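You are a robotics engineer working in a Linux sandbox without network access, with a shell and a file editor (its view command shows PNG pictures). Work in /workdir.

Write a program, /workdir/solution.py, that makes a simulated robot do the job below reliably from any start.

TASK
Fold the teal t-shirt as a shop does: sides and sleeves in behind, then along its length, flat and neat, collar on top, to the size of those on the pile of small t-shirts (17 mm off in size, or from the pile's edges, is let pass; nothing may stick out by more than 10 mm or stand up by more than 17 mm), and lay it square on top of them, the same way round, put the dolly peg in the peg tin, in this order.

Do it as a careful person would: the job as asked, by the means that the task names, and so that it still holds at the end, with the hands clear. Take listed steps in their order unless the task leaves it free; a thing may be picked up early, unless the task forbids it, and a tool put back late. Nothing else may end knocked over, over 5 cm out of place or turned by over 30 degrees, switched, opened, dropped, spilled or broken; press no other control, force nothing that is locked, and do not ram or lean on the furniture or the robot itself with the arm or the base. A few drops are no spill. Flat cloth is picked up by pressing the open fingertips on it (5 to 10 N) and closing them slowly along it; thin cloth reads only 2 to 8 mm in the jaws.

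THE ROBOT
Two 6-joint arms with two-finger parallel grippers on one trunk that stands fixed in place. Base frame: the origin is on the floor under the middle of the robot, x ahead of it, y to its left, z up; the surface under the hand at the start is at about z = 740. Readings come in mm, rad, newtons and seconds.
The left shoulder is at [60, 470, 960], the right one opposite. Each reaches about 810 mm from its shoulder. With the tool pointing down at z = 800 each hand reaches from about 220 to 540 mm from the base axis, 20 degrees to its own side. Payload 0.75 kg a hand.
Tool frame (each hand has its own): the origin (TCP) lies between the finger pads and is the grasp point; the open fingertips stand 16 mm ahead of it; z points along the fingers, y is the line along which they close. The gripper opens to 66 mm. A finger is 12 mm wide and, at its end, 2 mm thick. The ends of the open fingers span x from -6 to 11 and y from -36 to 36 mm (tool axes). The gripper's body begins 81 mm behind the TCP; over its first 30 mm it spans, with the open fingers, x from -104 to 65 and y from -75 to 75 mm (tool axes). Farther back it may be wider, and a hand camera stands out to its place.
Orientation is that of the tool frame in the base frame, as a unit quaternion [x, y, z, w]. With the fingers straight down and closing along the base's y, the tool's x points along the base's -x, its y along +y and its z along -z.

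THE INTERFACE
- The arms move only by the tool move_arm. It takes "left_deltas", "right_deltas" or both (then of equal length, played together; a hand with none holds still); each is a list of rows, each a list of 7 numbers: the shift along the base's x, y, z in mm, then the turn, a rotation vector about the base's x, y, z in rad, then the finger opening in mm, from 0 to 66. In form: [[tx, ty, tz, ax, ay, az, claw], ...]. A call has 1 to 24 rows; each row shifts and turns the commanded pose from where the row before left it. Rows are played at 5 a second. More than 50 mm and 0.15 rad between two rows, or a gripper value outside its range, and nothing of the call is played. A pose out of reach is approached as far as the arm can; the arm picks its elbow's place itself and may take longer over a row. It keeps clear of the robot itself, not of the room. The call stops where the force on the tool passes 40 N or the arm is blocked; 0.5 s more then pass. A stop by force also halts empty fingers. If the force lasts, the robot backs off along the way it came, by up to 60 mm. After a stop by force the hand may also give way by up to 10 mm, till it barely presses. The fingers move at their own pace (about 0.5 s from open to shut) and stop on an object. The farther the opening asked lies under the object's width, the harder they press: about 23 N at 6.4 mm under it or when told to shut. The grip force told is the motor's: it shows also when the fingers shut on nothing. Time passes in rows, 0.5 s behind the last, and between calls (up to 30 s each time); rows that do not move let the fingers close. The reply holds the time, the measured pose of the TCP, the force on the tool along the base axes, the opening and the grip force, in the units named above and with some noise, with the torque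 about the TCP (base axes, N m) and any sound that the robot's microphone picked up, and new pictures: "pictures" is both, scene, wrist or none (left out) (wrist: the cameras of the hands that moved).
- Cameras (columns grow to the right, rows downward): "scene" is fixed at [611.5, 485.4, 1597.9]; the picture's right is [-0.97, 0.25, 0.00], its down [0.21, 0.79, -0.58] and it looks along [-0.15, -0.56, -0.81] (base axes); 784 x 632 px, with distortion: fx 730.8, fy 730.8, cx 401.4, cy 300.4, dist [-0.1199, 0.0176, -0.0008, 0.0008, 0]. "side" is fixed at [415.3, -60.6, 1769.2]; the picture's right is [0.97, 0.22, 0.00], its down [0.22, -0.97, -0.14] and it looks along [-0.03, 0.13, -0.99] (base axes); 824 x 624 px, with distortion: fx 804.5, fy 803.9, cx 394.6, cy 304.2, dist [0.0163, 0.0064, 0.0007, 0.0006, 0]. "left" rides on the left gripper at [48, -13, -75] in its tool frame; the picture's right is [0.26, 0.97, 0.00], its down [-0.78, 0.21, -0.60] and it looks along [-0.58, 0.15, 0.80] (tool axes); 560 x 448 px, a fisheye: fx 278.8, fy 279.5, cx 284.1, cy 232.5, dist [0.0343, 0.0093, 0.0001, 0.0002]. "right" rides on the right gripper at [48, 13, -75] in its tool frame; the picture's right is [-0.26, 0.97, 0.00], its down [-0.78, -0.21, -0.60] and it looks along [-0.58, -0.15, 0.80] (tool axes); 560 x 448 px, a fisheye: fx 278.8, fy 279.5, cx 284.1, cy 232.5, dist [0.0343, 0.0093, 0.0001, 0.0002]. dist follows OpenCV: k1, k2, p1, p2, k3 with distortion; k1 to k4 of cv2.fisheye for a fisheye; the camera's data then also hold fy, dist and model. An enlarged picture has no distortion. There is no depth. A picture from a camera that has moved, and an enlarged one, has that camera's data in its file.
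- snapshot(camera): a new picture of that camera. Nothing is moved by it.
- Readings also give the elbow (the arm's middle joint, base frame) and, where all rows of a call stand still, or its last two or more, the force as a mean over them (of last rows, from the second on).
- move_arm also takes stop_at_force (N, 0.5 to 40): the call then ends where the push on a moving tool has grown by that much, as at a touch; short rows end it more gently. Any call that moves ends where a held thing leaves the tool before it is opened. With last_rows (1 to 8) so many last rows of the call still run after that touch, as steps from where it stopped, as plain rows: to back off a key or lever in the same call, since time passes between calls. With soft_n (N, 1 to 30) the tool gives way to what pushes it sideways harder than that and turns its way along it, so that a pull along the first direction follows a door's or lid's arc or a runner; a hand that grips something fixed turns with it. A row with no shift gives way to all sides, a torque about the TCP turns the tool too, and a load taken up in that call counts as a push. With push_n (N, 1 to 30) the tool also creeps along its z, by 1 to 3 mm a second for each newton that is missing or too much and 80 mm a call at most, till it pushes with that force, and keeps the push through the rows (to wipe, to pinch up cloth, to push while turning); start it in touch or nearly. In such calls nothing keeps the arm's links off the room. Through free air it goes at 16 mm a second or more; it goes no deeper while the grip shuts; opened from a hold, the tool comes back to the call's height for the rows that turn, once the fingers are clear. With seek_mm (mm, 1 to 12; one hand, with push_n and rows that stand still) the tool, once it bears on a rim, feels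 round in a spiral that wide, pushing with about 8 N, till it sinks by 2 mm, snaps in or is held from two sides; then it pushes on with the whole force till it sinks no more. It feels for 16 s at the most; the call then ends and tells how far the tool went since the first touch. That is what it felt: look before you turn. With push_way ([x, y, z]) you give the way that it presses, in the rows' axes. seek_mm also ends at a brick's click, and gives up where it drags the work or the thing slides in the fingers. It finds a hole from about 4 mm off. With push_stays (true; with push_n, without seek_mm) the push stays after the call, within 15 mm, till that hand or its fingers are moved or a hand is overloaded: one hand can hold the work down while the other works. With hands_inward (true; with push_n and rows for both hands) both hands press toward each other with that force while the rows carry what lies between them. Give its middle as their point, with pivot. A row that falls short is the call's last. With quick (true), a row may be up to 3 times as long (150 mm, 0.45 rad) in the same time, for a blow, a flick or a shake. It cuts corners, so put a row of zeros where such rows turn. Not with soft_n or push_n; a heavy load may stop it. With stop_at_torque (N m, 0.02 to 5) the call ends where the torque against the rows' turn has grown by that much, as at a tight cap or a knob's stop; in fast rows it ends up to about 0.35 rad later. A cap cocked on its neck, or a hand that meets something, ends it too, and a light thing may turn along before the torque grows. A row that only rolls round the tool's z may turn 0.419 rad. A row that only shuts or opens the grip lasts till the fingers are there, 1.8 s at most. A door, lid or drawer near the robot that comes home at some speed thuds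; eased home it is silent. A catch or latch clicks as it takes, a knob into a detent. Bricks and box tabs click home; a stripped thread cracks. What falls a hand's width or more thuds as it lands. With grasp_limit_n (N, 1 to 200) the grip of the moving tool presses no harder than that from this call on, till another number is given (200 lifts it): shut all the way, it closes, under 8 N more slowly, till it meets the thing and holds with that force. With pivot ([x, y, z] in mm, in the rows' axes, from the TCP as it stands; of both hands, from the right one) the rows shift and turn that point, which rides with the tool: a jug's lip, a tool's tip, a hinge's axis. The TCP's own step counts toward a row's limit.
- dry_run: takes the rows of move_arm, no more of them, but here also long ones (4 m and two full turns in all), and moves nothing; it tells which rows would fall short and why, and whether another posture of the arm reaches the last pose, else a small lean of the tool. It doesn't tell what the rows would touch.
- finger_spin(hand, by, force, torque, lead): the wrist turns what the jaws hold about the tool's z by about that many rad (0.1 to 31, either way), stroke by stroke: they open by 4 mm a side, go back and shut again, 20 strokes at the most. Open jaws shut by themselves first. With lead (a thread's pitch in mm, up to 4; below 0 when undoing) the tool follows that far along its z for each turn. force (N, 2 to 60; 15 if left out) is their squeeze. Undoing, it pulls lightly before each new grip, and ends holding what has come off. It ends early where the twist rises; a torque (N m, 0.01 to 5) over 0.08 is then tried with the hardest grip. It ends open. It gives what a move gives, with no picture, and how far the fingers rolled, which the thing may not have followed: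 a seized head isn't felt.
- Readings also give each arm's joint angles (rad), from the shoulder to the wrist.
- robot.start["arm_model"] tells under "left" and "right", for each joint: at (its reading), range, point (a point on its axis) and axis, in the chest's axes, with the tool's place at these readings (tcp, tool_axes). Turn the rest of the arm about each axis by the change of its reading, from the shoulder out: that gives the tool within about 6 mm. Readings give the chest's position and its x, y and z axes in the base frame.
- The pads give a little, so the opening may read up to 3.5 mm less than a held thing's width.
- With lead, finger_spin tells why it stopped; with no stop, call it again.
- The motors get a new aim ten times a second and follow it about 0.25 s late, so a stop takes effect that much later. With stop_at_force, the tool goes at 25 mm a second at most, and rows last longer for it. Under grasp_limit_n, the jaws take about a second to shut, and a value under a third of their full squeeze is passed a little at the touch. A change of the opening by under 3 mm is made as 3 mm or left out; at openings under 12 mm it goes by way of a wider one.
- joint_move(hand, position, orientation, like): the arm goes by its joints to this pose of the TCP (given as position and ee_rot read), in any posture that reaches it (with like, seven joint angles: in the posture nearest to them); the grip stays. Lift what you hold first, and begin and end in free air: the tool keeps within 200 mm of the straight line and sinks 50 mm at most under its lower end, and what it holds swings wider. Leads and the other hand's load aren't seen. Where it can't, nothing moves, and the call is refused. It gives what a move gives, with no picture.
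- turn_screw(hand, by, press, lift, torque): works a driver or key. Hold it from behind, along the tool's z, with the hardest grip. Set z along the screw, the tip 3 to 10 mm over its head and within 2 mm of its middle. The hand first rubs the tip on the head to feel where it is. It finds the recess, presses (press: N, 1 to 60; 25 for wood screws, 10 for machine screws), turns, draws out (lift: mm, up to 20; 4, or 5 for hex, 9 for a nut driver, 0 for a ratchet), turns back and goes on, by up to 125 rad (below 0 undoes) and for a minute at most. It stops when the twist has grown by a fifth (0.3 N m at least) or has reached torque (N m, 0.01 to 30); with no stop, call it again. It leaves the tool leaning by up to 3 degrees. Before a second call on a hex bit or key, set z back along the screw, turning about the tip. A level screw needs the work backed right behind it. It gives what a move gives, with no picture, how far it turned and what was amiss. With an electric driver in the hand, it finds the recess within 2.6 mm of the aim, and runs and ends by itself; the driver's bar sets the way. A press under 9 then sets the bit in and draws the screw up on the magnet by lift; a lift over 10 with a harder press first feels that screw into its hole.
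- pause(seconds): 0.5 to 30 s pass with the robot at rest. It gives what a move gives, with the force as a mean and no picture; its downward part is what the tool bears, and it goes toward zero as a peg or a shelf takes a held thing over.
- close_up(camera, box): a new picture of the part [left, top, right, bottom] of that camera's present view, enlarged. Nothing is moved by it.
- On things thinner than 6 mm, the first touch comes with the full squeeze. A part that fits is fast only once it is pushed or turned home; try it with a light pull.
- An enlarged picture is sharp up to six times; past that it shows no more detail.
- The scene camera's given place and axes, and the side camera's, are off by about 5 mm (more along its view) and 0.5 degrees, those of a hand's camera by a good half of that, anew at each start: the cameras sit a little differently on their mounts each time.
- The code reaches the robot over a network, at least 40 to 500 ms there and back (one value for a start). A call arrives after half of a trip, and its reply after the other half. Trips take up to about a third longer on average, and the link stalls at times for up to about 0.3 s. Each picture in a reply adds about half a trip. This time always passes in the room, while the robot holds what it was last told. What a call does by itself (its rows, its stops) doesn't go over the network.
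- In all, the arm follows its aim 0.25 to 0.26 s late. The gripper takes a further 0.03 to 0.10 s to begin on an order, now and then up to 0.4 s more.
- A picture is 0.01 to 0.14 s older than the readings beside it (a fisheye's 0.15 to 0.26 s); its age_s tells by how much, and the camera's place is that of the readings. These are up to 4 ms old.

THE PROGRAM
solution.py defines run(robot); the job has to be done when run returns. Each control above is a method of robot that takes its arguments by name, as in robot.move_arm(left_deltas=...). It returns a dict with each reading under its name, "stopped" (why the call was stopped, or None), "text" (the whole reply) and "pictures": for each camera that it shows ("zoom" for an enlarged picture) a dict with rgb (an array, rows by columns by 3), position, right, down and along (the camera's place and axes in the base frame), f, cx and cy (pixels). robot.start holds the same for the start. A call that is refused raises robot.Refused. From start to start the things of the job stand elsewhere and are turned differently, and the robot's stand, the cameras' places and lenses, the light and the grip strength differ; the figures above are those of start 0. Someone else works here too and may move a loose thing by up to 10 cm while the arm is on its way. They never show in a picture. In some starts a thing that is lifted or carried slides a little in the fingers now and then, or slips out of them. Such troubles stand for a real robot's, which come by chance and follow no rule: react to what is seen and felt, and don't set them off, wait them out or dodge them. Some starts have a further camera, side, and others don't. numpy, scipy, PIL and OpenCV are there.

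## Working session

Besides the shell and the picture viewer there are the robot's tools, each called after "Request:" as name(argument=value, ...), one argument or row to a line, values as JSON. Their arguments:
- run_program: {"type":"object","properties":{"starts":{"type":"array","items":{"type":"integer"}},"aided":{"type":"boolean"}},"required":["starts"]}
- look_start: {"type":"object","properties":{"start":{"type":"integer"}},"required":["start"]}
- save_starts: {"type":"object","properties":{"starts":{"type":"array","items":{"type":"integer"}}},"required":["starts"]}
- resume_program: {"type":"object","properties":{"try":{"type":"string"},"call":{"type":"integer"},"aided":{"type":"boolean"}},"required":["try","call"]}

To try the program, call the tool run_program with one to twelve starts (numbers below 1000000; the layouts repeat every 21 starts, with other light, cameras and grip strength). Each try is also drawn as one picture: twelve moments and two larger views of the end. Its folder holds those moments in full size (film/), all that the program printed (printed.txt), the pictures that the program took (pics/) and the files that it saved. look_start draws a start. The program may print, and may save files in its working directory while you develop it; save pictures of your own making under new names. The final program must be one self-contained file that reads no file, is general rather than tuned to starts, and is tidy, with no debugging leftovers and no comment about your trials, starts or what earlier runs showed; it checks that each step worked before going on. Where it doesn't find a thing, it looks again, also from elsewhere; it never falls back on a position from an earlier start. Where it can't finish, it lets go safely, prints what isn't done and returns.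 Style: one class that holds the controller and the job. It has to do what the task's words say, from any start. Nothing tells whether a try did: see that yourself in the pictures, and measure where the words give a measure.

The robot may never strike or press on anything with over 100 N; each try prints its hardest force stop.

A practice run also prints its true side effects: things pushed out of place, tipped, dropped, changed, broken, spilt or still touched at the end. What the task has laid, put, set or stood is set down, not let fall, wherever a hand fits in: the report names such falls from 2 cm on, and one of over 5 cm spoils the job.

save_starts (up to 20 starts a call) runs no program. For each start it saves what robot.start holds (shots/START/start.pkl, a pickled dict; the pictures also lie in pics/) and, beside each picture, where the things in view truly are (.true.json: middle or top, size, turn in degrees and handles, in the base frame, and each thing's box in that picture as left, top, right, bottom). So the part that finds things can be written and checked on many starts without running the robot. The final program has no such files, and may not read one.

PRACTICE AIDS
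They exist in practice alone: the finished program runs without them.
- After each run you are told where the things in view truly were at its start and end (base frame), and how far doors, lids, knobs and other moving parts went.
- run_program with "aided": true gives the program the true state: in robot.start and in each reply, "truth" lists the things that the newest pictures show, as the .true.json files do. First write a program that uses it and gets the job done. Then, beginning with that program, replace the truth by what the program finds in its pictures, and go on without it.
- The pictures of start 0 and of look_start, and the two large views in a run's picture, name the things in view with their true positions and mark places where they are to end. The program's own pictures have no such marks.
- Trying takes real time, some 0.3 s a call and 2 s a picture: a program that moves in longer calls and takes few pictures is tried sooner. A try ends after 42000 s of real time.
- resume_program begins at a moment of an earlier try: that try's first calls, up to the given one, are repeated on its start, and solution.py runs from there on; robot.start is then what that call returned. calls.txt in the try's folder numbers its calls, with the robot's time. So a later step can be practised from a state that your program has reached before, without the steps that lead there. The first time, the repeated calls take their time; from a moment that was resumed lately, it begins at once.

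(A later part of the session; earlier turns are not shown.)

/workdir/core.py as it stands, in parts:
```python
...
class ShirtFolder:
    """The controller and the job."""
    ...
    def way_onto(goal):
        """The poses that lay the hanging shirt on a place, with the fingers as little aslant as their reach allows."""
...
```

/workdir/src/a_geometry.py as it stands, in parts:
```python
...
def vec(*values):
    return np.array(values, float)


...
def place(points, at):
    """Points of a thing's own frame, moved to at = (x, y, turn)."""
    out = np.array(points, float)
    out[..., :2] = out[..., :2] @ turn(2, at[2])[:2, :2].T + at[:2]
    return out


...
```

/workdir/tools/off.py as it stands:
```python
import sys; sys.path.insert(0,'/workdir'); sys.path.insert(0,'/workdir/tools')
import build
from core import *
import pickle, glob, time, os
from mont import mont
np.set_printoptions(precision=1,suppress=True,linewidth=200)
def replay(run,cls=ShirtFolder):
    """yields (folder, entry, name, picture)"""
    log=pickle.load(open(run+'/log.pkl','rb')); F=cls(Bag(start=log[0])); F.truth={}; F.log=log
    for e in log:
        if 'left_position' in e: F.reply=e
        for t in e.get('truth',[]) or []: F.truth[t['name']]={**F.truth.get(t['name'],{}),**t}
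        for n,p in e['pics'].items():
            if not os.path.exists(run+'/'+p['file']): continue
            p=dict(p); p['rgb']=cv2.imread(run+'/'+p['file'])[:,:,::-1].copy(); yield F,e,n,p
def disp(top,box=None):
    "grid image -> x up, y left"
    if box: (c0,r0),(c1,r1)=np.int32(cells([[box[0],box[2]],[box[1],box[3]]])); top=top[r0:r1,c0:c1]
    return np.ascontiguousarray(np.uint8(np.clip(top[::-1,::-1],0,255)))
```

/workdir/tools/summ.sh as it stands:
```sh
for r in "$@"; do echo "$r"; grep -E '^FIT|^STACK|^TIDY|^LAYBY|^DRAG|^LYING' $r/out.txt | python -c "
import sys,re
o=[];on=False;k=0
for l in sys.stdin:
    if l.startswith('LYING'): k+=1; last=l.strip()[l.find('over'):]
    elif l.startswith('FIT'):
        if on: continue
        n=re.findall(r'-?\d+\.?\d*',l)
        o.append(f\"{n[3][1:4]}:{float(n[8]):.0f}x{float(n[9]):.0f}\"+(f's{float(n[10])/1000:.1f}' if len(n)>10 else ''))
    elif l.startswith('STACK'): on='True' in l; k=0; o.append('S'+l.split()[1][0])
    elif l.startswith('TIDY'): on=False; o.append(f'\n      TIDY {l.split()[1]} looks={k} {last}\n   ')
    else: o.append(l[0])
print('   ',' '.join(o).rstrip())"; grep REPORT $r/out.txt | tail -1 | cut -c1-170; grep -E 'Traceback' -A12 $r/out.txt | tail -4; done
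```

```bash
cd /workdir; bash tools/summ.sh runs/047_*; cat tools/zs.py | head -30
```

```text
runs/047_start176
    .23:190x261s0.0 L .70:414x353s0.3 L .93:433x418s5.1 .94:435x308 .95:436x188 .91:224x192 .91:228x191 ST 
      TIDY True looks=5 over [-2.   6.   2.8 -4.3] size [226.1 186.4] 0.944
REPORT on5 com [-9.  0.] neck [106.   3.] [[-110, -81], [99, -95], [93, 80], [-106, 79]] z 12.0 36.0 slab [549.0, -680.0] -94.0
runs/047_start177
    .23:236x206s0.0 D .24:216x243s0.0 L .73:391x387s1.0 L .90:424x383s3.3 L .89:432x378s2.9 .93:431x299 .92:432x186 .91:231x188 .90:236x192 ST 
      TIDY True looks=5 over [-3.7 -8.   4.4 -1. ] size [228.4 176.9] 0.930
REPORT on5 com [-6.  5.] neck [108.  -2.] [[-104, -67], [110, -78], [103, 86], [-104, 82]] z 12.0 33.0 slab [514.0, -645.0] -115.0
runs/047_start180
    .23:258x180s0.0 L .77:422x383s1.5 L .93:431x414s5.8 .94:434x322 .94:436x190 .92:227x190 .92:230x194 ST 
      TIDY True looks=4 over [-4.9 -5.2 -0.6  1.3] size [220.8 182.1] 0.952
REPORT on4 com [-9.  5.] neck [107.   4.] [[-106, -72], [84, -91], [96, 92], [-105, 81]] z 13.0 35.0 slab [520.0, -560.0] -72.0
runs/047_start181
    .21:262x184s0.0 D .21:204x217s0.0 L .74:407x390s2.2 L .88:421x386s2.7 L .85:418x376s2.6 L .88:416x382s2.7 .87:423x356 .86:408x183 .92:235x185 .89:239x195 ST 
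      TIDY False looks=17 over [-12.6  28.4  13.2  -2.5] size [225.9 215.1] 0.887
    .20:202x208s0.0 L .28:246x264s0.0 L .61:407x367s0.2 L .86:401x410s4.4 L .91:424x470s6.7 L .84:434x382s1.5 L .70:407x301s0.0 L .77:392x370s1.7 L .89:427x378s3.2 L .82:415x343s1.3 L .85:414x349s1.6 .90:418x291 .90:418x212 .87:218x206 .86:224x213 ST 
      TIDY False looks=17 over [ 11.4   6.  -17.7  19.7] size [219.4 210.5] 0.845
REPORT on17 com [-21.   7.] neck [ 49. -10.] [[-121, -87], [96, -72], [74, 77], [-106, 103]] z 14.0 49.0 slab [755.0, -254.0] -59.0
runs/047_start182
    .23:259x201s0.0 D .24:216x247s0.0 L .77:409x398s2.2 L .93:430x433s6.4 .93:435x336 .93:432x192 .89:229x194 .89:233x199 ST 
      TIDY True looks=4 over [ 1.8  3.   5.5 -4.6] size [233.1 184. ] 0.931
REPORT on4 com [-8. -3.] neck [106.  -4.] [[-110, -76], [100, -97], [93, 89], [-108, 75]] z 11.0 28.0 slab [435.0, -634.0] -84.0
runs/047_start185
    .23:185x252s0.0 D .25:236x248s0.0 L .78:415x406s3.3 L .88:426x393s4.3 L .90:431x421s5.5 .89:432x309 .91:425x190 .92:219x193 .93:224x192 ST 
      TIDY True looks=5 over [-0.9  9.3  2.3  2.3] size [226.8 195.4] 0.917
REPORT on5 com [-7.  1.] neck [104.   3.] [[-108, -77], [92, -101], [95, 88], [-92, 86]] z 13.0 35.0 slab [607.0, -594.0] -66.0
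runs/047_start186
    .23:265x192s0.0 L .79:420x363s1.2 L .93:443x411s6.0 .94:449x309 .95:442x187 .91:224x195 .91:226x202 ST 
      TIDY True looks=5 over [-0.8 -7.3  7.7 -3.2] size [232.8 175.8] 0.921
REPORT on5 com [-9.  3.] neck [105.   2.] [[-105, -76], [106, -85], [85, 78], [-110, 73]] z 12.0 32.0 slab [358.0, -630.0] -71.0
runs/047_start190
    .23:240x206s0.0 D .27:240x263s0.0 L .73:392x393s1.2 L .93:431x440s5.9 .94:432x329 .94:430x185 .91:231x196 .91:230x194 ST 
      TIDY True looks=5 over [ 1.8  5.2  3.6 -1. ] size [231.7 189.3] 0.928
REPORT on5 com [-6.  0.] neck [108.  -5.] [[-112, -66], [100, -100], [103, 87], [-105, 85]] z 12.0 29.0 slab [374.0, -682.0] -95.0
runs/047_start191
    .23:201x239s0.0 D .25:197x288s0.0 L .77:398x381s1.1 L .92:428x423s5.7 .94:431x330 .94:431x184 .94:226x186 .94:227x185 ST 
      TIDY True looks=4 over [-0.7  1.1 -1.6 -3.1] size [222.9 181. ] 0.940
REPORT on4 com [-6.  4.] neck [109.  -7.] [[-110, -65], [102, -85], [98, 79], [-104, 85]] z 12.0 30.0 slab [381.0, -718.0] -117.0
runs/047_start193
    .23:188x261s0.0 L .74:412x376s1.0 L .93:434x402s4.8 .94:442x311 .96:438x186 .91:230x192 .92:232x192 ST 
      TIDY True looks=4 over [-6.8 -0.1 -1.9 -5.8] size [217.3 179.9] 0.941
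REPORT on4 com [-6.  0.] neck [105.   5.] [[-101, -79], [89, -94], [101, 81], [-105, 71]] z 13.0 35.0 slab [462.0, -579.0] -68.0
runs/047_start202
    .21:234x198s0.0 D .22:207x217s0.0 L .71:410x347s0.5 L .91:440x399s3.4 L .88:434x395s3.8 .91:434x298 .87:432x258 .58:429x258s0.0 L .84:421x379s0.2 L .68:432x298s0.0 L .94:434x411s5.3 .92:426x346 .87:430x176 .94:228x180 .91:232x174 ST 
      TIDY False looks=10 over [10.  12.5 11.7 17.4] size [249.  216.5] 0.849
    .20:219x184s0.0 L .25:272x226s0.0 L .17:161x269s0.0 L .22:254x212s0.0 L .64:407x369s1.3 L .87:424x432s2.9 L .78:333x432s5.3 L .92:434x411s5.5 .94:432x308 .89:424x180 .94:232x181 .92:239x182 ST 
      TIDY False looks=17 over [ 31.9  13.1 -36.5   2.4] size [210.2 207.6] 0.869
REPORT on17 com [-52.  -4.] neck [69. 17.] [[-128, -90], [45, -109], [7, 92], [-149, 71]] z 11.0 33.0 slab [783.0, -270.0] -60.0
runs/047_start223
    .22:257x191s0.0 D .22:182x246s0.0 L .82:411x390s3.0 L .94:438x416s5.6 .90:424x352 .89:419x177 .93:228x191 .93:229x185 .92:235x188 ST 
      TIDY False looks=17 over [-4.5 23.3  5.7 29.3] size [242.1 251.4] 0.801
    .19:185x212s0.0 L .35:342x271s0.0 L .80:420x461s7.0 L .85:405x473s7.9 L .86:420x376s3.6 L .91:421x384s4.4 .91:422x306 .91:424x185 .91:230x196 .89:238x193 ST 
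      TIDY False looks=17 over [-3.9 14.6  7.1 -0.4] size [230.  200.6] 0.898
REPORT on17 com [-11.  -7.] neck [111.  11.] [[-101, -98], [98, -106], [97, 66], [-105, 79]] z 13.0 35.0 slab [737.0, -242.0] -50.0
from off import *
out,cols,w=sys.argv[1],int(sys.argv[2]),int(sys.argv[3]); ims=[];lab=[]
for r in sys.argv[4:]:
    fs=sorted(glob.glob(r+'/z*.jpg')) if not r.endswith('.jpg') else [r]
    for f in fs:
        im=cv2.imread(f); s=min(im.shape[:2]); im=cv2.getRectSubPix(im,(s,s),(im.shape[1]/2,im.shape[0]/2))
        ims.append(cv2.resize(im,(w,w),interpolation=cv2.INTER_AREA)); lab.append(f[5:8]+f.split('/')[-1][1:-4])
cv2.imwrite(out,mont(ims,cols,w,lab))
```

```bash
cd /workdir; rm -f a.png; fs=""; for r in runs/047_*; do fs="$fs $(ls $r/z*_on*.jpg | tail -1)"; done; python tools/zs.py a.png 4 400 $fs; echo $fs
```

```text
runs/047_start176/z220_on5.jpg runs/047_start177/z239_on5.jpg runs/047_start180/z200_on4.jpg runs/047_start181/z672_on17.jpg runs/047_start182/z223_on4.jpg runs/047_start185/z243_on5.jpg runs/047_start186/z216_on5.jpg runs/047_start190/z234_on5.jpg runs/047_start191/z236_on4.jpg runs/047_start193/z213_on4.jpg runs/047_start202/z710_on17.jpg runs/047_start223/z573_on17.jpg
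```

View /workdir/a.png

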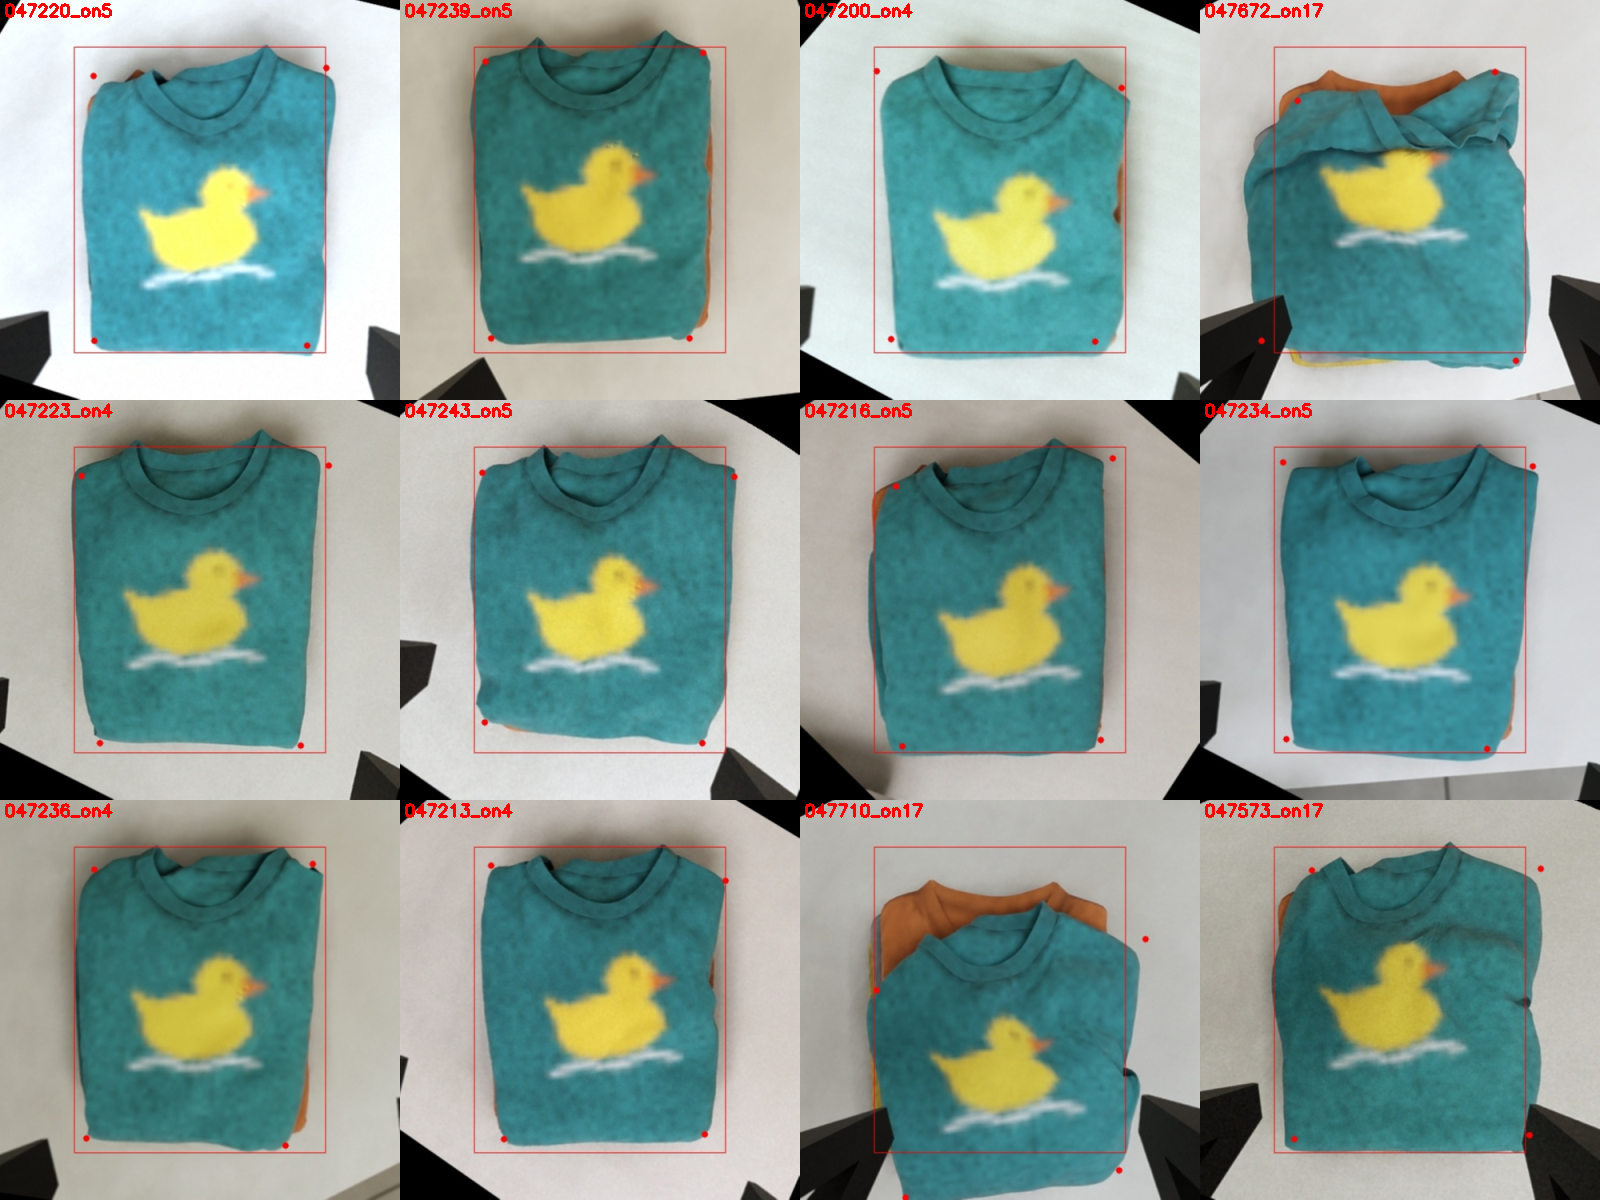

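```bash
cd /workdir; cp -r src src_old48; rm -f a.png; fs=""; for r in runs/047_start{181,202,223}; do fs="$fs $(ls $r/z*.jpg | grep -E 'folded|hang|swept|on1\.|on2\.|on8\.')"; done; python tools/zs.py a.png 6 300 $fs; for r in runs/047_start{181,202,223}; do grep -E '^PILE|^STACK|^NUDGE|^LYING' $r/out.txt | cut -c1-130 | head -22; done
```

```text
PILE [ 732.7 -240. ] 40.9 [([734.0, -242.0], 40), ([745.0, -239.0], 42), ([738.0, -241.0], 39)]
STACK True [ 2.2 -0.9  1.6  0.5]
LYING [[15, -19], [7, -19], [7, -10], [15, -10]] over [-12.6  28.1  13.1  -2.5] size [225.8 215.5] 0.887
LYING [[15, -19], [7, -19], [7, -10], [15, -10]] over [-12.6  28.1  13.1  -2.5] size [225.8 215.5] 0.887
NUDGE [67.3 33.6] [-10.5  32.7]
LYING [[15, -19], [7, -19], [7, -10], [15, -10]] over [-12.4  27.6  13.   -2.5] size [225.7 215.4] 0.888
NUDGE [67.3 33.8] [-10.5  32.4]
LYING [[14, -19], [7, -19], [8, -11], [15, -11]] over [-12.4  28.7  13.1  -2.7] size [226.2 214.9] 0.883
NUDGE [67.2 33.7] [-10.4  32.7]
LYING [[15, -19], [7, -19], [8, -11], [15, -11]] over [-12.4  28.4  13.2  -2.7] size [226.2 214.7] 0.883
NUDGE [67.2 33.6] [-10.4  32.7]
LYING [[14, -19], [7, -19], [8, -11], [15, -11]] over [-12.4  28.4  13.2  -2.7] size [226.2 214.6] 0.883
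NUDGE [67.2 33.7] [-10.4  32.7]
LYING [[16, -20], [6, -20], [7, -10], [16, -10]] over [-12.6  28.5  13.3  -2.7] size [225.7 215.5] 0.891
NUDGE [67.4 33.2] [-10.8  33.7]
LYING [[15, -20], [6, -20], [6, -9], [16, -10]] over [-12.4  28.7  13.2  -2.6] size [225.7 215.7] 0.891
LYING [[15, -20], [6, -20], [7, -10], [16, -10]] over [-12.4  28.7  13.2  -2.7] size [226.  215.5] 0.888
LYING [[15, -20], [6, -20], [6, -9], [16, -10]] over [-12.4  28.7  13.2  -3. ] size [225.7 215.6] 0.892
NUDGE [67.4 33.2] [-10.8  33.6]
LYING [[15, -20], [6, -20], [6, -10], [16, -10]] over [-12.4  28.7  13.2  -2.9] size [225.7 215.6] 0.891
NUDGE [67.4 33.2] [-10.8  33.6]
LYING [[15, -18], [7, -18], [8, -10], [15, -10]] over [-12.6  27.5  13.5  -2.3] size [226.2 214.7] 0.886
PILE [ 727.3 -243. ] 40.5 [([735.0, -242.0], 40), ([745.0, -239.0], 41), ([738.0, -241.0], 39)]
STACK True [ 2.2 -0.9  1.6  0.5]
LYING [[11, -13], [10, -13], [10, -12], [11, -12]] over [-13.5  23.4   9.8  -7.1] size [222.  202.5] 0.870
LYING [[14, -5], [20, -5], [20, -11], [14, -11]] over [-21.1  23.5  15.4  -1.4] size [221.6 207.3] 0.879
NUDGE [-46.7 -55.8] [-30.6  11.5]
LYING [[14, -9], [15, -9], [15, -10], [14, -10]] over [-17.2  24.8  15.3  -2.7] size [224.5 207.9] 0.893
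NUDGE [-50.2  39.6] [-23.6  20.7]
LYING [[0, -3], [6, -3], [6, -9], [0, -9]] over [-3.  20.9  9.5  0.8] size [234.5 208.3] 0.881
NUDGE [-61.   37.8] [-1.9 24.4]
LYING [[-2, -2], [1, -2], [1, -6], [-2, -6]] over [ 1.2 18.5  8.5  8.6] size [237.3 214. ] 0.868
NUDGE [-62.   39.5] [-0.1 21. ]
LYING [[1, -4], [-3, -4], [-3, 1], [2, 1]] over [ 4.8 18.4 11.  14.7] size [239.8 217.6] 0.856
LYING [[0, -3], [-3, -3], [-3, 1], [0, 1]] over [ 5.5 17.1  9.5 14. ] size [239.3 216.1] 0.857
LYING [[1, 5], [9, 6], [9, -4], [1, -4]] over [-0.9 14.9 14.9 14.9] size [243.6 218. ] 0.840
NUDGE [-51.5 -54. ] [-20.9   8.1]
LYING [[-4, 3], [0, 3], [0, 0], [-4, 0]] over [10.1 12.7 11.7 16.8] size [249.3 216.2] 0.843
LYING [[-3, 4], [-1, 4], [-1, 1], [-3, 1]] over [10.  12.5 11.7 17.4] size [249.  216.5] 0.849
PILE [ 775.1 -271.1] 29.5 [([782.0, -270.0], 30), ([788.0, -263.0], 32), ([774.0, -258.0], 29)]
STACK True [ 2.  -0.6  1.6  0.5]
LYING [[-42, -2], [-31, -2], [-30, -15], [-42, -15]] over [ 35.8  15.3 -40.1   3.8] size [213.9 207. ] 0.862
LYING [[-45, 5], [-23, 7], [-22, -18], [-43, -19]] over [ 33.7  13.  -35.6   3.6] size [210.7 206. ] 0.871
NUDGE [39.  48.5] [42.9  2.9]
PILE [ 728.8 -243. ] 40.1 [([734.0, -242.0], 40), ([745.0, -239.0], 42), ([738.0, -241.0], 39)]
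STACK True [ 2.2 -0.8  1.6  0.5]
LYING [[-10, -3], [17, -1], [19, -31], [-8, -33]] over [-4.4 32.4  5.1 -4.4] size [211.1 207.9] 0.855
LYING [[-6, -1], [14, 0], [16, -23], [-5, -25]] over [-3.4 27.4  5.4 -1.5] size [214.6 207.8] 0.892
NUDGE [-62.3  31. ] [ 0.6 38.1]
LYING [[-3, -3], [10, -3], [11, -18], [-2, -18]] over [-6.3 25.6  5.2 -0.1] size [220.6 209. ] 0.874
NUDGE [-61.7  33.8] [-0.6 32.5]
LYING [[-4, 2], [12, 2], [13, -16], [-3, -16]] over [-6.6 21.5  7.2  4.1] size [221.8 214.6] 0.867
NUDGE [-61.9  34.7] [-0.3 30.7]
LYING [[-3, 2], [11, 3], [11, -13], [-3, -14]] over [-7.7 19.9  4.3  6.9] size [219.5 218.5] 0.865
NUDGE [-61.9  35.8] [-0.1 28.5]
LYING [[-8, 7], [12, 8], [13, -14], [-7, -15]] over [-5.6 23.   3.3 14.7] size [222.3 234.4] 0.855
NUDGE [-63.2  35.4] [ 2.3 29.3]
LYING [[-9, 11], [9, 12], [11, -8], [-8, -9]] over [-4.5 25.7 -1.4 29.8] size [224.1 252. ] 0.828
NUDGE [ 66.3 -41.7] [ -8.6 -16.6]
LYING [[-11, 14], [10, 15], [12, -9], [-9, -10]] over [-4.5 24.9 -2.9 29.7] size [225.7 252.7] 0.827
LYING [[-10, 12], [9, 13], [11, -8], [-8, -10]] over [-4.3 24.7 -2.3 29.7] size [224.4 251.3] 0.830
LYING [[-6, 15], [14, 16], [16, -6], [-4, -7]] over [-4.1 23.7  7.1 30.9] size [241.9 251.3] 0.797
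NUDGE [ 67.3 -39.9] [-10.7 -20.2]
LYING [[-4, 12], [12, 13], [13, -4], [-3, -5]] over [-4.4 23.   6.  29. ] size [237.4 247. ] 0.800
NUDGE [ 67.  -41.4] [ -9.9 -17.3]
LYING [[-4, 13], [12, 14], [13, -5], [-3, -5]] over [-4.4 23.   6.  29. ] size [238.  247.4] 0.805
```

View /workdir/a.png

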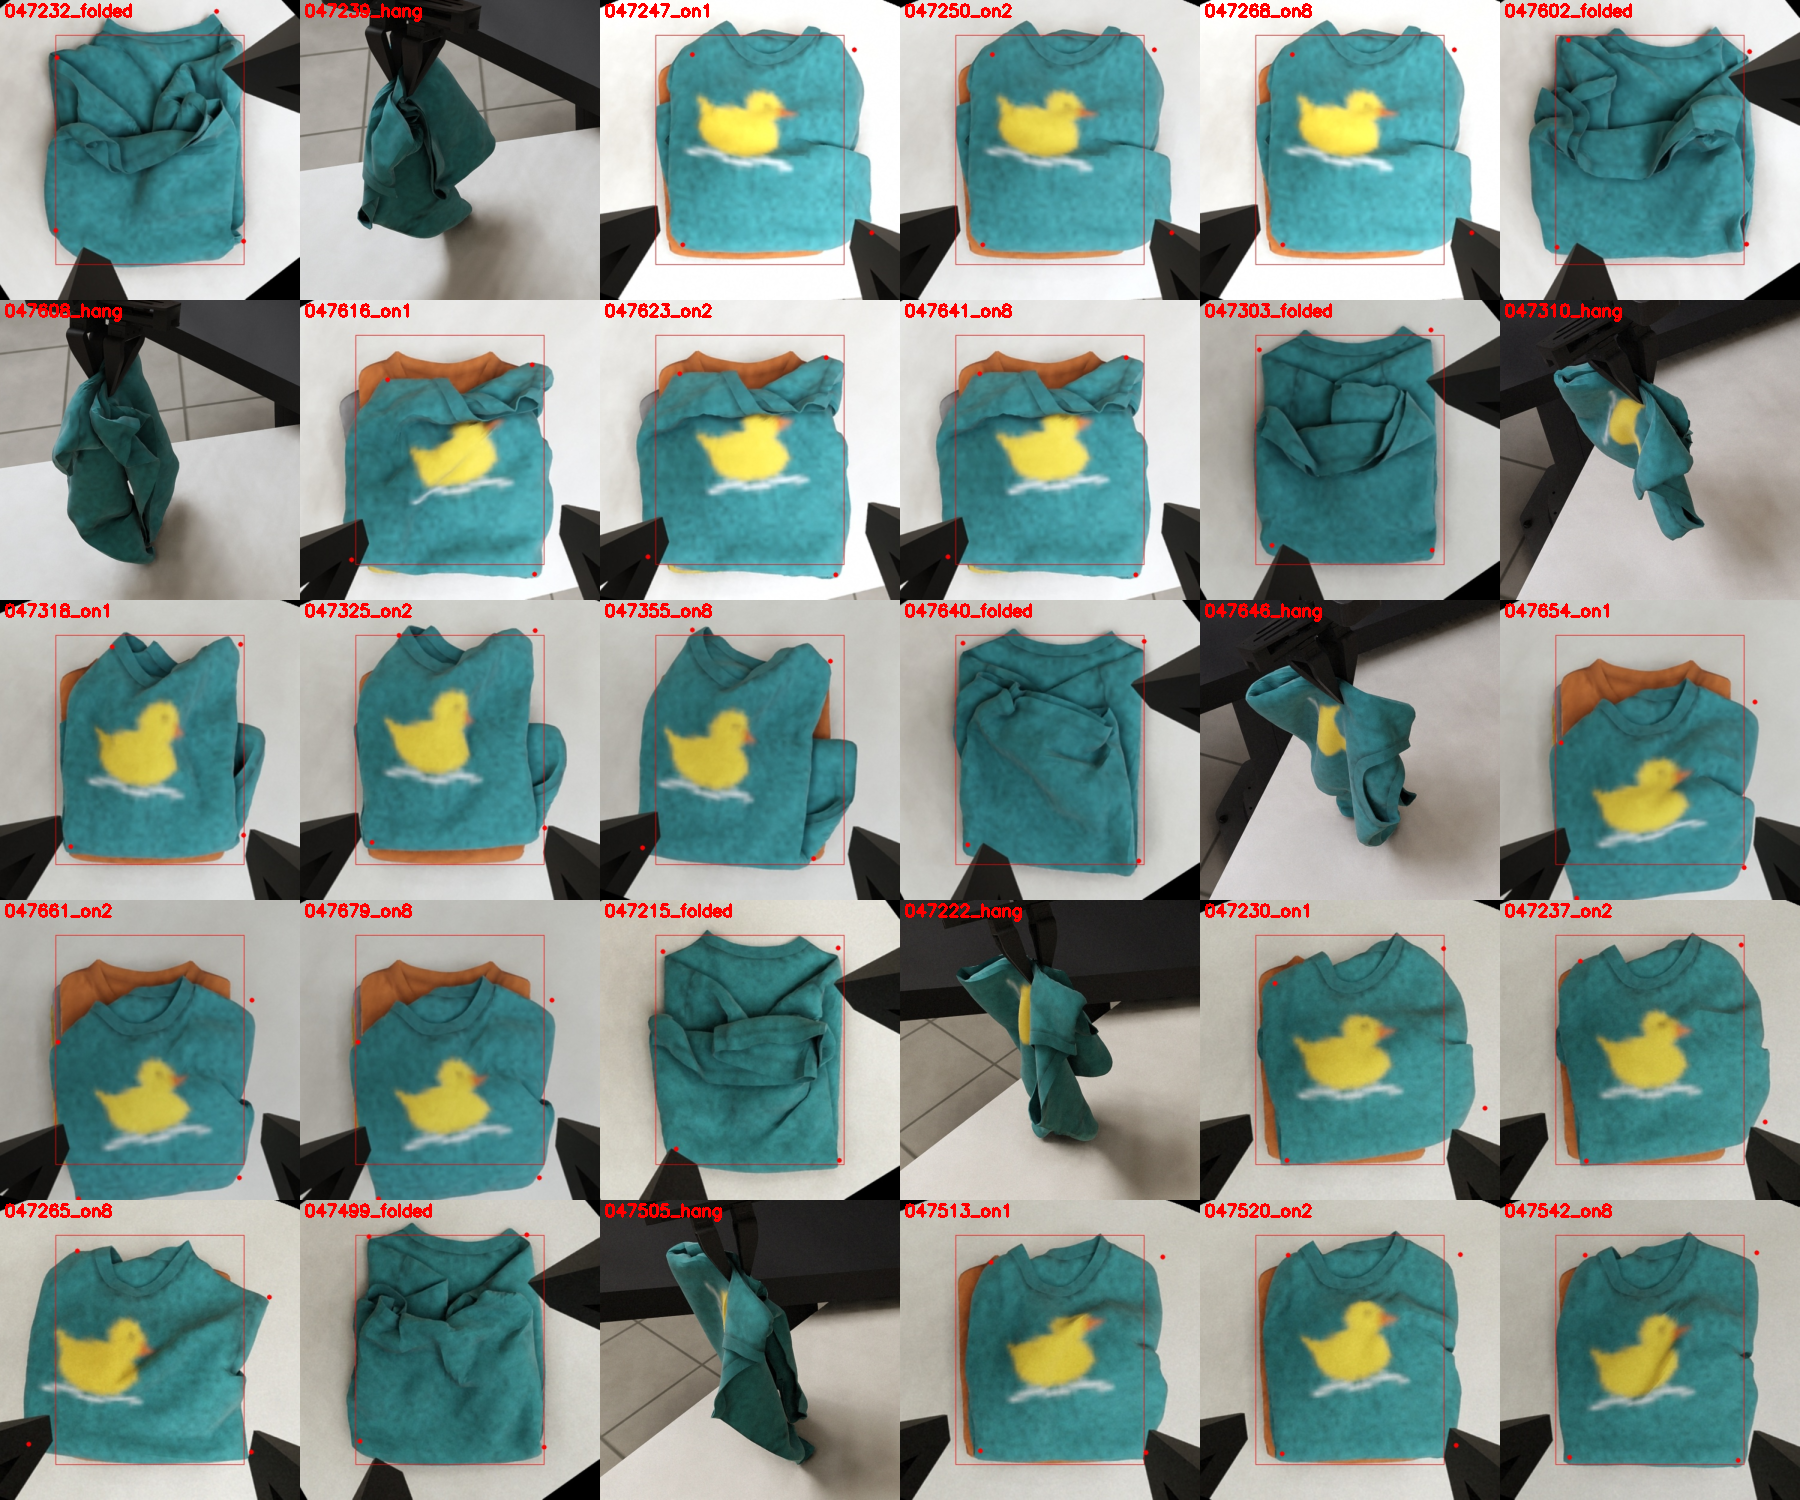

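```bash
cd /workdir; cat tools/off.py | head -30; grep -n "def in_reach" -A22 src/a_geometry.py; grep -n "def edge_pose" -A12 src/a_geometry.py; grep -n "def pose_options" -A22 src/a_geometry.py;  grep -n "def reachable" -A12 src/a_geometry.py; cat > tools/tilts.py <<'EOF'
from off import *
import re
rows=[]
for r in sys.argv[1:]:
    pile=None; first=False
    for l in open(r+'/out.txt'):
        n=[float(x) for x in re.findall(r'-?\d+\.?\d*',l)]
        if l.startswith('SQ'): w=n[-1]; ln=n[-3]
        if l.startswith('PILE'): pile=vec(n[0],n[1],np.radians(n[2]))
        if l.startswith('STACK True'): first=True
        if l.startswith('LYING') and first:
            first=False
            if len(n)<10: continue
            p=ShirtFolder.way_onto(vec(*place(vec(ln/2+5-104,0),pile),pile[2])); t=np.array(p.sweep+p.back)[:,4]
            rows.append((t[1],r[5:],p.slant,t[:4].round(2).tolist(),'w',w,'->',n[13],'d',round(n[13]-w),'over',n[8:12],'r',n[1],n[3],n[5],n[7]))
for r in sorted(rows): print(*r[1:])
EOF
PYTHONPATH=$PYTHONPATH:/workdir python tools/tilts.py runs/044_* runs/045_* runs/047_*
```

```text
import sys; sys.path.insert(0,'/workdir'); sys.path.insert(0,'/workdir/tools')
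import build
from core import *
import pickle, glob, time, os
from mont import mont
np.set_printoptions(precision=1,suppress=True,linewidth=200)
def replay(run,cls=ShirtFolder):
    """yields (folder, entry, name, picture)"""
    log=pickle.load(open(run+'/log.pkl','rb')); F=cls(Bag(start=log[0])); F.truth={}; F.log=log
    for e in log:
        if 'left_position' in e: F.reply=e
        for t in e.get('truth',[]) or []: F.truth[t['name']]={**F.truth.get(t['name'],{}),**t}
        for n,p in e['pics'].items():
            if not os.path.exists(run+'/'+p['file']): continue
            p=dict(p); p['rgb']=cv2.imread(run+'/'+p['file'])[:,:,::-1].copy(); yield F,e,n,p
def disp(top,box=None):
    "grid image -> x up, y left"
    if box: (c0,r0),(c1,r1)=np.int32(cells([[box[0],box[2]],[box[1],box[3]]])); top=top[r0:r1,c0:c1]
    return np.ascontiguousarray(np.uint8(np.clip(top[::-1,::-1],0,255)))
184:def in_reach(pose, stiffness, bend=0.45):
185-    """The nearest pose that the right hand reaches: drawn in, or tilted, a rad counting as so many mm."""
186-    inward = -way(outward("right", pose))
187-    changes = sorted(product(np.arange(0, 260, 8), np.arange(-1.2, 1.21, 0.06)), key=lambda c: c[0] + stiffness * abs(c[1]))
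188-    poses = (pose + make_pose((*back * inward, 0), tilt=tilt) for back, tilt in changes)
189-    return next((near for near in poses if abs(near[4]) < 1.35 and reachable("right", near, bend)), pose)
190-
191-
192-def arm_balls(hand, tcp, axes):
193-    """Middles and radii of balls that cover an arm."""
194-    shoulder, elbow, wrist = arm_chain(hand, arm_joints(hand, tcp, axes))[3][1:4]
195-    links = np.vstack([np.linspace(wrist, elbow, 7), np.linspace(elbow, shoulder, 7)])
196-    return np.vstack([tcp + GRIPPER[:, :3] @ axes.T, links]), np.r_[GRIPPER[:, 3], [45.0] * 14]
197-
198-
199-def balls_gap(a, b):
200-    return (norm(a[0][:, None] - b[0]) - a[1][:, None] - b[1]).min()
201-
202-
203-def clearance(poses):
204-    """The gap between the two arms in these poses."""
205-    return balls_gap(*(arm_balls(hand, *tool_frame(poses[hand])) for hand in HANDS))
206-
173:def edge_pose(at, tip, tilt, twist=0.0, slant=0.0):
174-    """A pose that holds an edge which runs along a frame's x; the fingers tilt toward its y and slant toward its x."""
175-    return make_pose(place(tip, at), at[2] + np.pi / 2 + twist, tilt, np.pi / 2, slant)
176-
177-
178-def opened(pose, opening):
179-    """The pose in which the lower of two open fingertips is where the shut ones are in this pose."""
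180-    across = tool_frame(pose)[1][:, 1]
181-    return pose + make_pose(across * np.sign(across[2]) * opening / 2)
182-
183-
184-def in_reach(pose, stiffness, bend=0.45):
185-    """The nearest pose that the right hand reaches: drawn in, or tilted, a rad counting as so many mm."""
208:def pose_options(hand, tip, heading, tilt):
209-    """The poses with the fingertips at tip that the arm reaches, best first: near a heading and tilt, the elbow bent."""
210-    home = outward(hand, tip)
211-    heading = home + wrap(heading - home)
212-    steepest = np.interp(tip[2] - TABLE, (5, 110, 300), (0.84, 1.2, 1.6))
213-    leans = np.array(list(product([heading, *(home + np.arange(-2.1, 2.2, 0.14))],
214-                                  [min(tilt, steepest), *np.arange(steepest, -0.1, -0.06)])))
215-    along = np.c_[np.sin(leans[:, 1:]) * way(leans[:, 0]), -np.cos(leans[:, 1])]
216-    stretch = norm(tip - (WRIST + FINGERTIP) * along - SHOULDER[hand])
217-    costs = (leans - (heading, tilt)) ** 2 @ (1, 0.6) + (np.maximum(stretch - 560, 0) / 50) ** 2
218-    for i in np.argsort(costs):
219-        pose = make_pose(tip, *leans[i])
220-        if stretch[i] < 600 and reachable(hand, pose):
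221-            yield Bag(pose=pose, cost=costs[i], balls=arm_balls(hand, *tool_frame(pose)))
222-
223-
224-def poses_at(tips, likes):
225-    """For each hand a pose at its tip, near its liked (heading, tilt), the hands clear of each other; or None."""
226-    for count in (1, 12, 70, 250):
227-        options = [list(islice(pose_options(hand, tips[hand], *likes[hand]), count)) for hand in tips]
228-        for choice in sorted(product(*options), key=lambda choice: sum(option.cost for option in choice)):
229-            if len(choice) == 1 or balls_gap(choice[0].balls, choice[1].balls) > 18:
230-                return {hand: option.pose for hand, option in zip(tips, choice)}
139:def reachable(hand, pose, bend=0.4):
140-    """Whether a pose keeps the elbow bent by so much, the joints in their ranges and the gripper off the trunk."""
141-    tcp, axes = tool_frame(pose)
142-    q = arm_joints(hand, tcp, axes)
143-    if not (bend < q[2] < 2.7 and -3.0 < q[1] < -0.23 and abs(q[3]) < 2.4 and 0.33 < q[4] < 2.06 and abs(q[5]) < 2.9):
144-        return False
145-    beyond = np.maximum(tcp + GRIPPER[:, :3] @ axes.T - TRUNK, 0)
146-    return (np.hypot(beyond[:, 0], beyond[:, 2]) - GRIPPER[:, 3]).min() > 25
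147-
148-
149-def joint_lag(hand, q, going):
150-    """How far the command has to lead each joint, for the ways (-1 to 1) in which they last moved."""
151-    tcp, _, axes, points = arm_chain(hand, q)
047_start181 0.5 [-1.28, -1.34, -1.18, -0.9] w 202.3 -> 214.9 d 13 over [13.9, 11.5, -29.4, 8.4] r 0.0 0.0 -12.0 -13.0
047_start181 0.5 [-1.16, -1.34, -1.12, -1.08] w 184.1 -> 215.5 d 31 over [-12.6, 28.1, 13.1, -2.5] r -19.0 -19.0 -10.0 -10.0
047_start202 0.5 [-1.34, -1.34, -1.18, -0.96] w 173.6 -> 207.0 d 33 over [35.8, 15.3, -40.1, 3.8] r -2.0 -2.0 -15.0 -15.0
047_start223 0.5 [-1.1, -1.28, -1.24, -1.2] w 182.9 -> 199.4 d 16 over [-6.3, 25.8, 3.6, -13.0] r -20.0 -20.0 -15.0 -15.0
045_start160 0.5 [-1.04, -1.22, -1.18, -1.02] w 178.2 -> 218.8 d 41 over [-12.4, 29.5, 14.4, 8.8] r -7.0 -6.0 -21.0 -22.0
047_start223 0.5 [-1.04, -1.22, -1.12, -1.08] w 177.7 -> 207.9 d 30 over [-4.4, 32.4, 5.1, -4.4] r -3.0 -1.0 -31.0 -33.0
047_start202 0.5 [-0.98, -1.16, -1.12, -1.02] w 168.7 -> 202.5 d 34 over [-13.5, 23.4, 9.8, -7.1] r -13.0 -13.0 -12.0 -12.0
047_start185 0 [-0.5, -0.62, -0.52, -0.9] w 186.5 -> 190.4 d 4 over [2.7, 11.0, -8.2, -2.1] r -18.0 -17.0 5.0 4.0
045_start150 0 [-0.26, -0.44, -0.4, -0.9] w 186.0 -> 188.2 d 2 over [-2.7, 0.5, 9.6, 1.8] r 0.0 0.0 -2.0 -2.0
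047_start176 0 [-0.26, -0.32, -0.4, -0.9] w 186.9 -> 187.5 d 1 over [-2.1, 8.5, -3.3, -4.5] r -10.0 -10.0 -1.0 -1.0
045_start144 0 [-0.2, -0.2, -0.4, -0.9] w 194.8 -> 178.8 d -16 over [-5.7, 0.5, 4.7, -6.8] r -4.0 -4.0 -2.0 -2.0
045_start144 0 [-0.2, -0.2, -0.4, -0.9] w 218.1 -> 192.9 d -25 over [0.9, -13.3, -3.2, 19.9] r 18.0 18.0 17.0 17.0
045_start145 0 [-0.2, -0.2, -0.4, -0.9] w 177.6 -> 186.6 d 9 over [0.9, 11.7, -13.8, -8.0] r -12.0 -12.0 -5.0 -5.0
045_start146 0 [-0.2, -0.2, -0.4, -0.9] w 188.4 -> 187.4 d -1 over [0.6, 4.7, 3.3, -2.1] r -5.0 -5.0 0.0 -1.0
045_start147 0 [-0.2, -0.2, -0.4, -0.9] w 175.7 -> 189.6 d 14 over [-13.8, 7.6, -6.5, -1.5] r -8.0 -7.0 6.0 5.0
045_start148 0 [-0.2, -0.2, -0.4, -0.9] w 208.1 -> 179.7 d -28 over [-17.8, -0.7, -11.0, -1.0] r -6.0 -6.0 10.0 9.0
045_start149 0 [-0.2, -0.2, -0.4, -0.9] w 195.2 -> 186.9 d -8 over [4.7, 5.8, 9.1, 9.9] r -26.0 -20.0 28.0 22.0
045_start153 0 [-0.2, -0.2, -0.4, -0.9] w 180.6 -> 183.4 d 3 over [-7.0, -1.0, -2.9, -0.0] r -2.0 -1.0 4.0 4.0
045_start156 0 [-0.2, -0.2, -0.4, -0.9] w 190.5 -> 185.4 d -5 over [-1.9, 6.6, -1.6, -6.5] r -8.0 -8.0 -3.0 -3.0
045_start157 0 [-0.2, -0.2, -0.4, -0.9] w 189.4 -> 178.0 d -11 over [-3.6, 0.6, -8.2, -7.8] r -4.0 -4.0 -2.0 -2.0
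045_start157 0 [-0.2, -0.2, -0.4, -0.9] w 191.3 -> 181.0 d -10 over [5.0, -6.3, 4.4, 0.3] r 4.0 4.0 1.0 1.0
045_start163 0 [-0.2, -0.2, -0.4, -0.9] w 179.6 -> 189.3 d 10 over [-7.2, 4.3, -2.2, -0.6] r -3.0 -3.0 3.0 3.0
047_start177 0.2 [-0.2, -0.2, -0.4, -0.9] w 186.2 -> 177.4 d -9 over [-3.5, -1.6, -4.1, -3.6] r -4.0 -4.0 5.0 5.0
047_start180 0 [-0.2, -0.2, -0.4, -0.9] w 184.7 -> 181.1 d -4 over [-5.4, 3.0, -3.0, -5.2] r -7.0 -7.0 4.0 3.0
047_start182 0 [-0.2, -0.2, -0.4, -0.9] w 192.3 -> 179.6 d -13 over [3.5, 1.5, 3.3, -6.3] r -5.0 -5.0 -1.0 -1.0
047_start186 0 [-0.2, -0.2, -0.4, -0.9] w 190.4 -> 173.6 d -17 over [6.7, -10.2, -5.0, -0.3] r 4.0 4.0 7.0 7.0
047_start190 0 [-0.2, -0.2, -0.4, -0.9] w 187.2 -> 188.6 d 1 over [-0.6, 4.9, 3.6, -1.8] r -3.0 -3.0 -1.0 -1.0
047_start191 0 [-0.2, -0.2, -0.4, -0.9] w 181.6 -> 176.6 d -5 over [2.8, -6.0, -9.4, -0.9] r 0.0 0.0 8.0 8.0
047_start193 0 [-0.2, -0.2, -0.4, -0.9] w 187.2 -> 179.8 d -7 over [-5.1, -1.9, -9.3, -2.6] r -2.0 -2.0 4.0 3.0
```

```bash
cd /workdir; head -20 tools/maps.py; rm -f a.png; PYTHONPATH=$PYTHONPATH:/workdir python tools/maps.py a.png 10 190 runs/047_start181 runs/047_start202 runs/047_start223 2>&1 | tail -3; grep -E "LAYBY|FIT" runs/047_start181/out.txt | head -14 | cut -c1-150
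```

```text
from off import *
# maps.py out cols width runs...
out,cols,w=sys.argv[1],int(sys.argv[2]),int(sys.argv[3]); ims=[]
lo,hi=(int(os.environ.get(k,d)) for k,d in(('LO',0),('HI',99))) if (os:=__import__('os')) else 0
for r in sys.argv[4:]:
    row=[]
    for f in sorted(glob.glob(r+'/m[0-9]*.pkl'))[lo:hi]:
        c=pickle.load(open(f,'rb')); im=c.top[:,:,::-1].copy()
        if os.environ.get('OUT'): cv2.polylines(im,[np.int32(cells(c.outline))],True,(0,0,255),1)
        y=c.centre[1] if abs(c.centre[1])>120 else 0; y=np.clip(y,-650,300)
        im=disp(im,(210,810,y-300,y+300)); im=cv2.resize(im,(w,w),interpolation=cv2.INTER_CUBIC)
        cv2.putText(im,f"{r.split('start')[-1]}:{c.n} {c.tag} {c.area/1000:.0f}k z{c.truth.get('top_z',740)-740:.0f}",(3,14),0,.45,(0,0,200),1); row.append(im)
    ims+=row+[np.zeros((w,w,3),np.uint8)]*(-len(row)%cols)
cv2.imwrite(out,mont(ims,cols,w))
FIT [704.9  50.1] -180.7 0.217 [ 63.3 -86.8] [324.8  96.7] size [261.5 183.5] sleeve 0.0
FIT [435.3 210.5] -85.0 0.213 [ 94.3 -97.1] [298. 120.] size [203.7 217. ] sleeve 0.0
LAYBY [array([358.3, 100.5]), array([575.5, -17.1])] True
FIT [315.1  -4.6] 21.8 0.742 [   5.2 -200. ] [412.5 189.6] size [407.3 389.5] sleeve 2224.0
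LAYBY [array([274.7, 110.6]), array([417. , -99.6])] False
FIT [286.1  68. ] -4.3 0.887 [   0.8 -178.4] [422.2 207.7] size [421.4 386.1] sleeve 2676.0
LAYBY [array([301.4, 210.5]), array([280.5, -40.7])] False
FIT [291.6  74.6] 3.8 0.859 [   1.7 -187.4] [419.7 189.1] size [418.1 376.5] sleeve 2556.0
LAYBY [array([296.7, 206.1]), array([309. , -58.2])] False
FIT [284.5  79.9] -1.1 0.885 [   1.3 -192.1] [417.6 189.5] size [416.3 381.6] sleeve 2692.0
FIT [278.4  97.2] 0.9 0.878 [  -4.6 -217.8] [418.7 138.1] size [423.2 355.9]
FIT [271.3 143.5] -6.9 0.864 [  7.8 -91.1] [416.   91.9] size [408.2 183. ]
FIT [559.6 111.7] -7.7 0.920 [-112.2  -91.3] [123.   94.1] size [235.2 185.3]
FIT [488.1  48.8] 16.8 0.891 [-117.1  -95.5] [122.   99.8] size [239.1 195.3]
```

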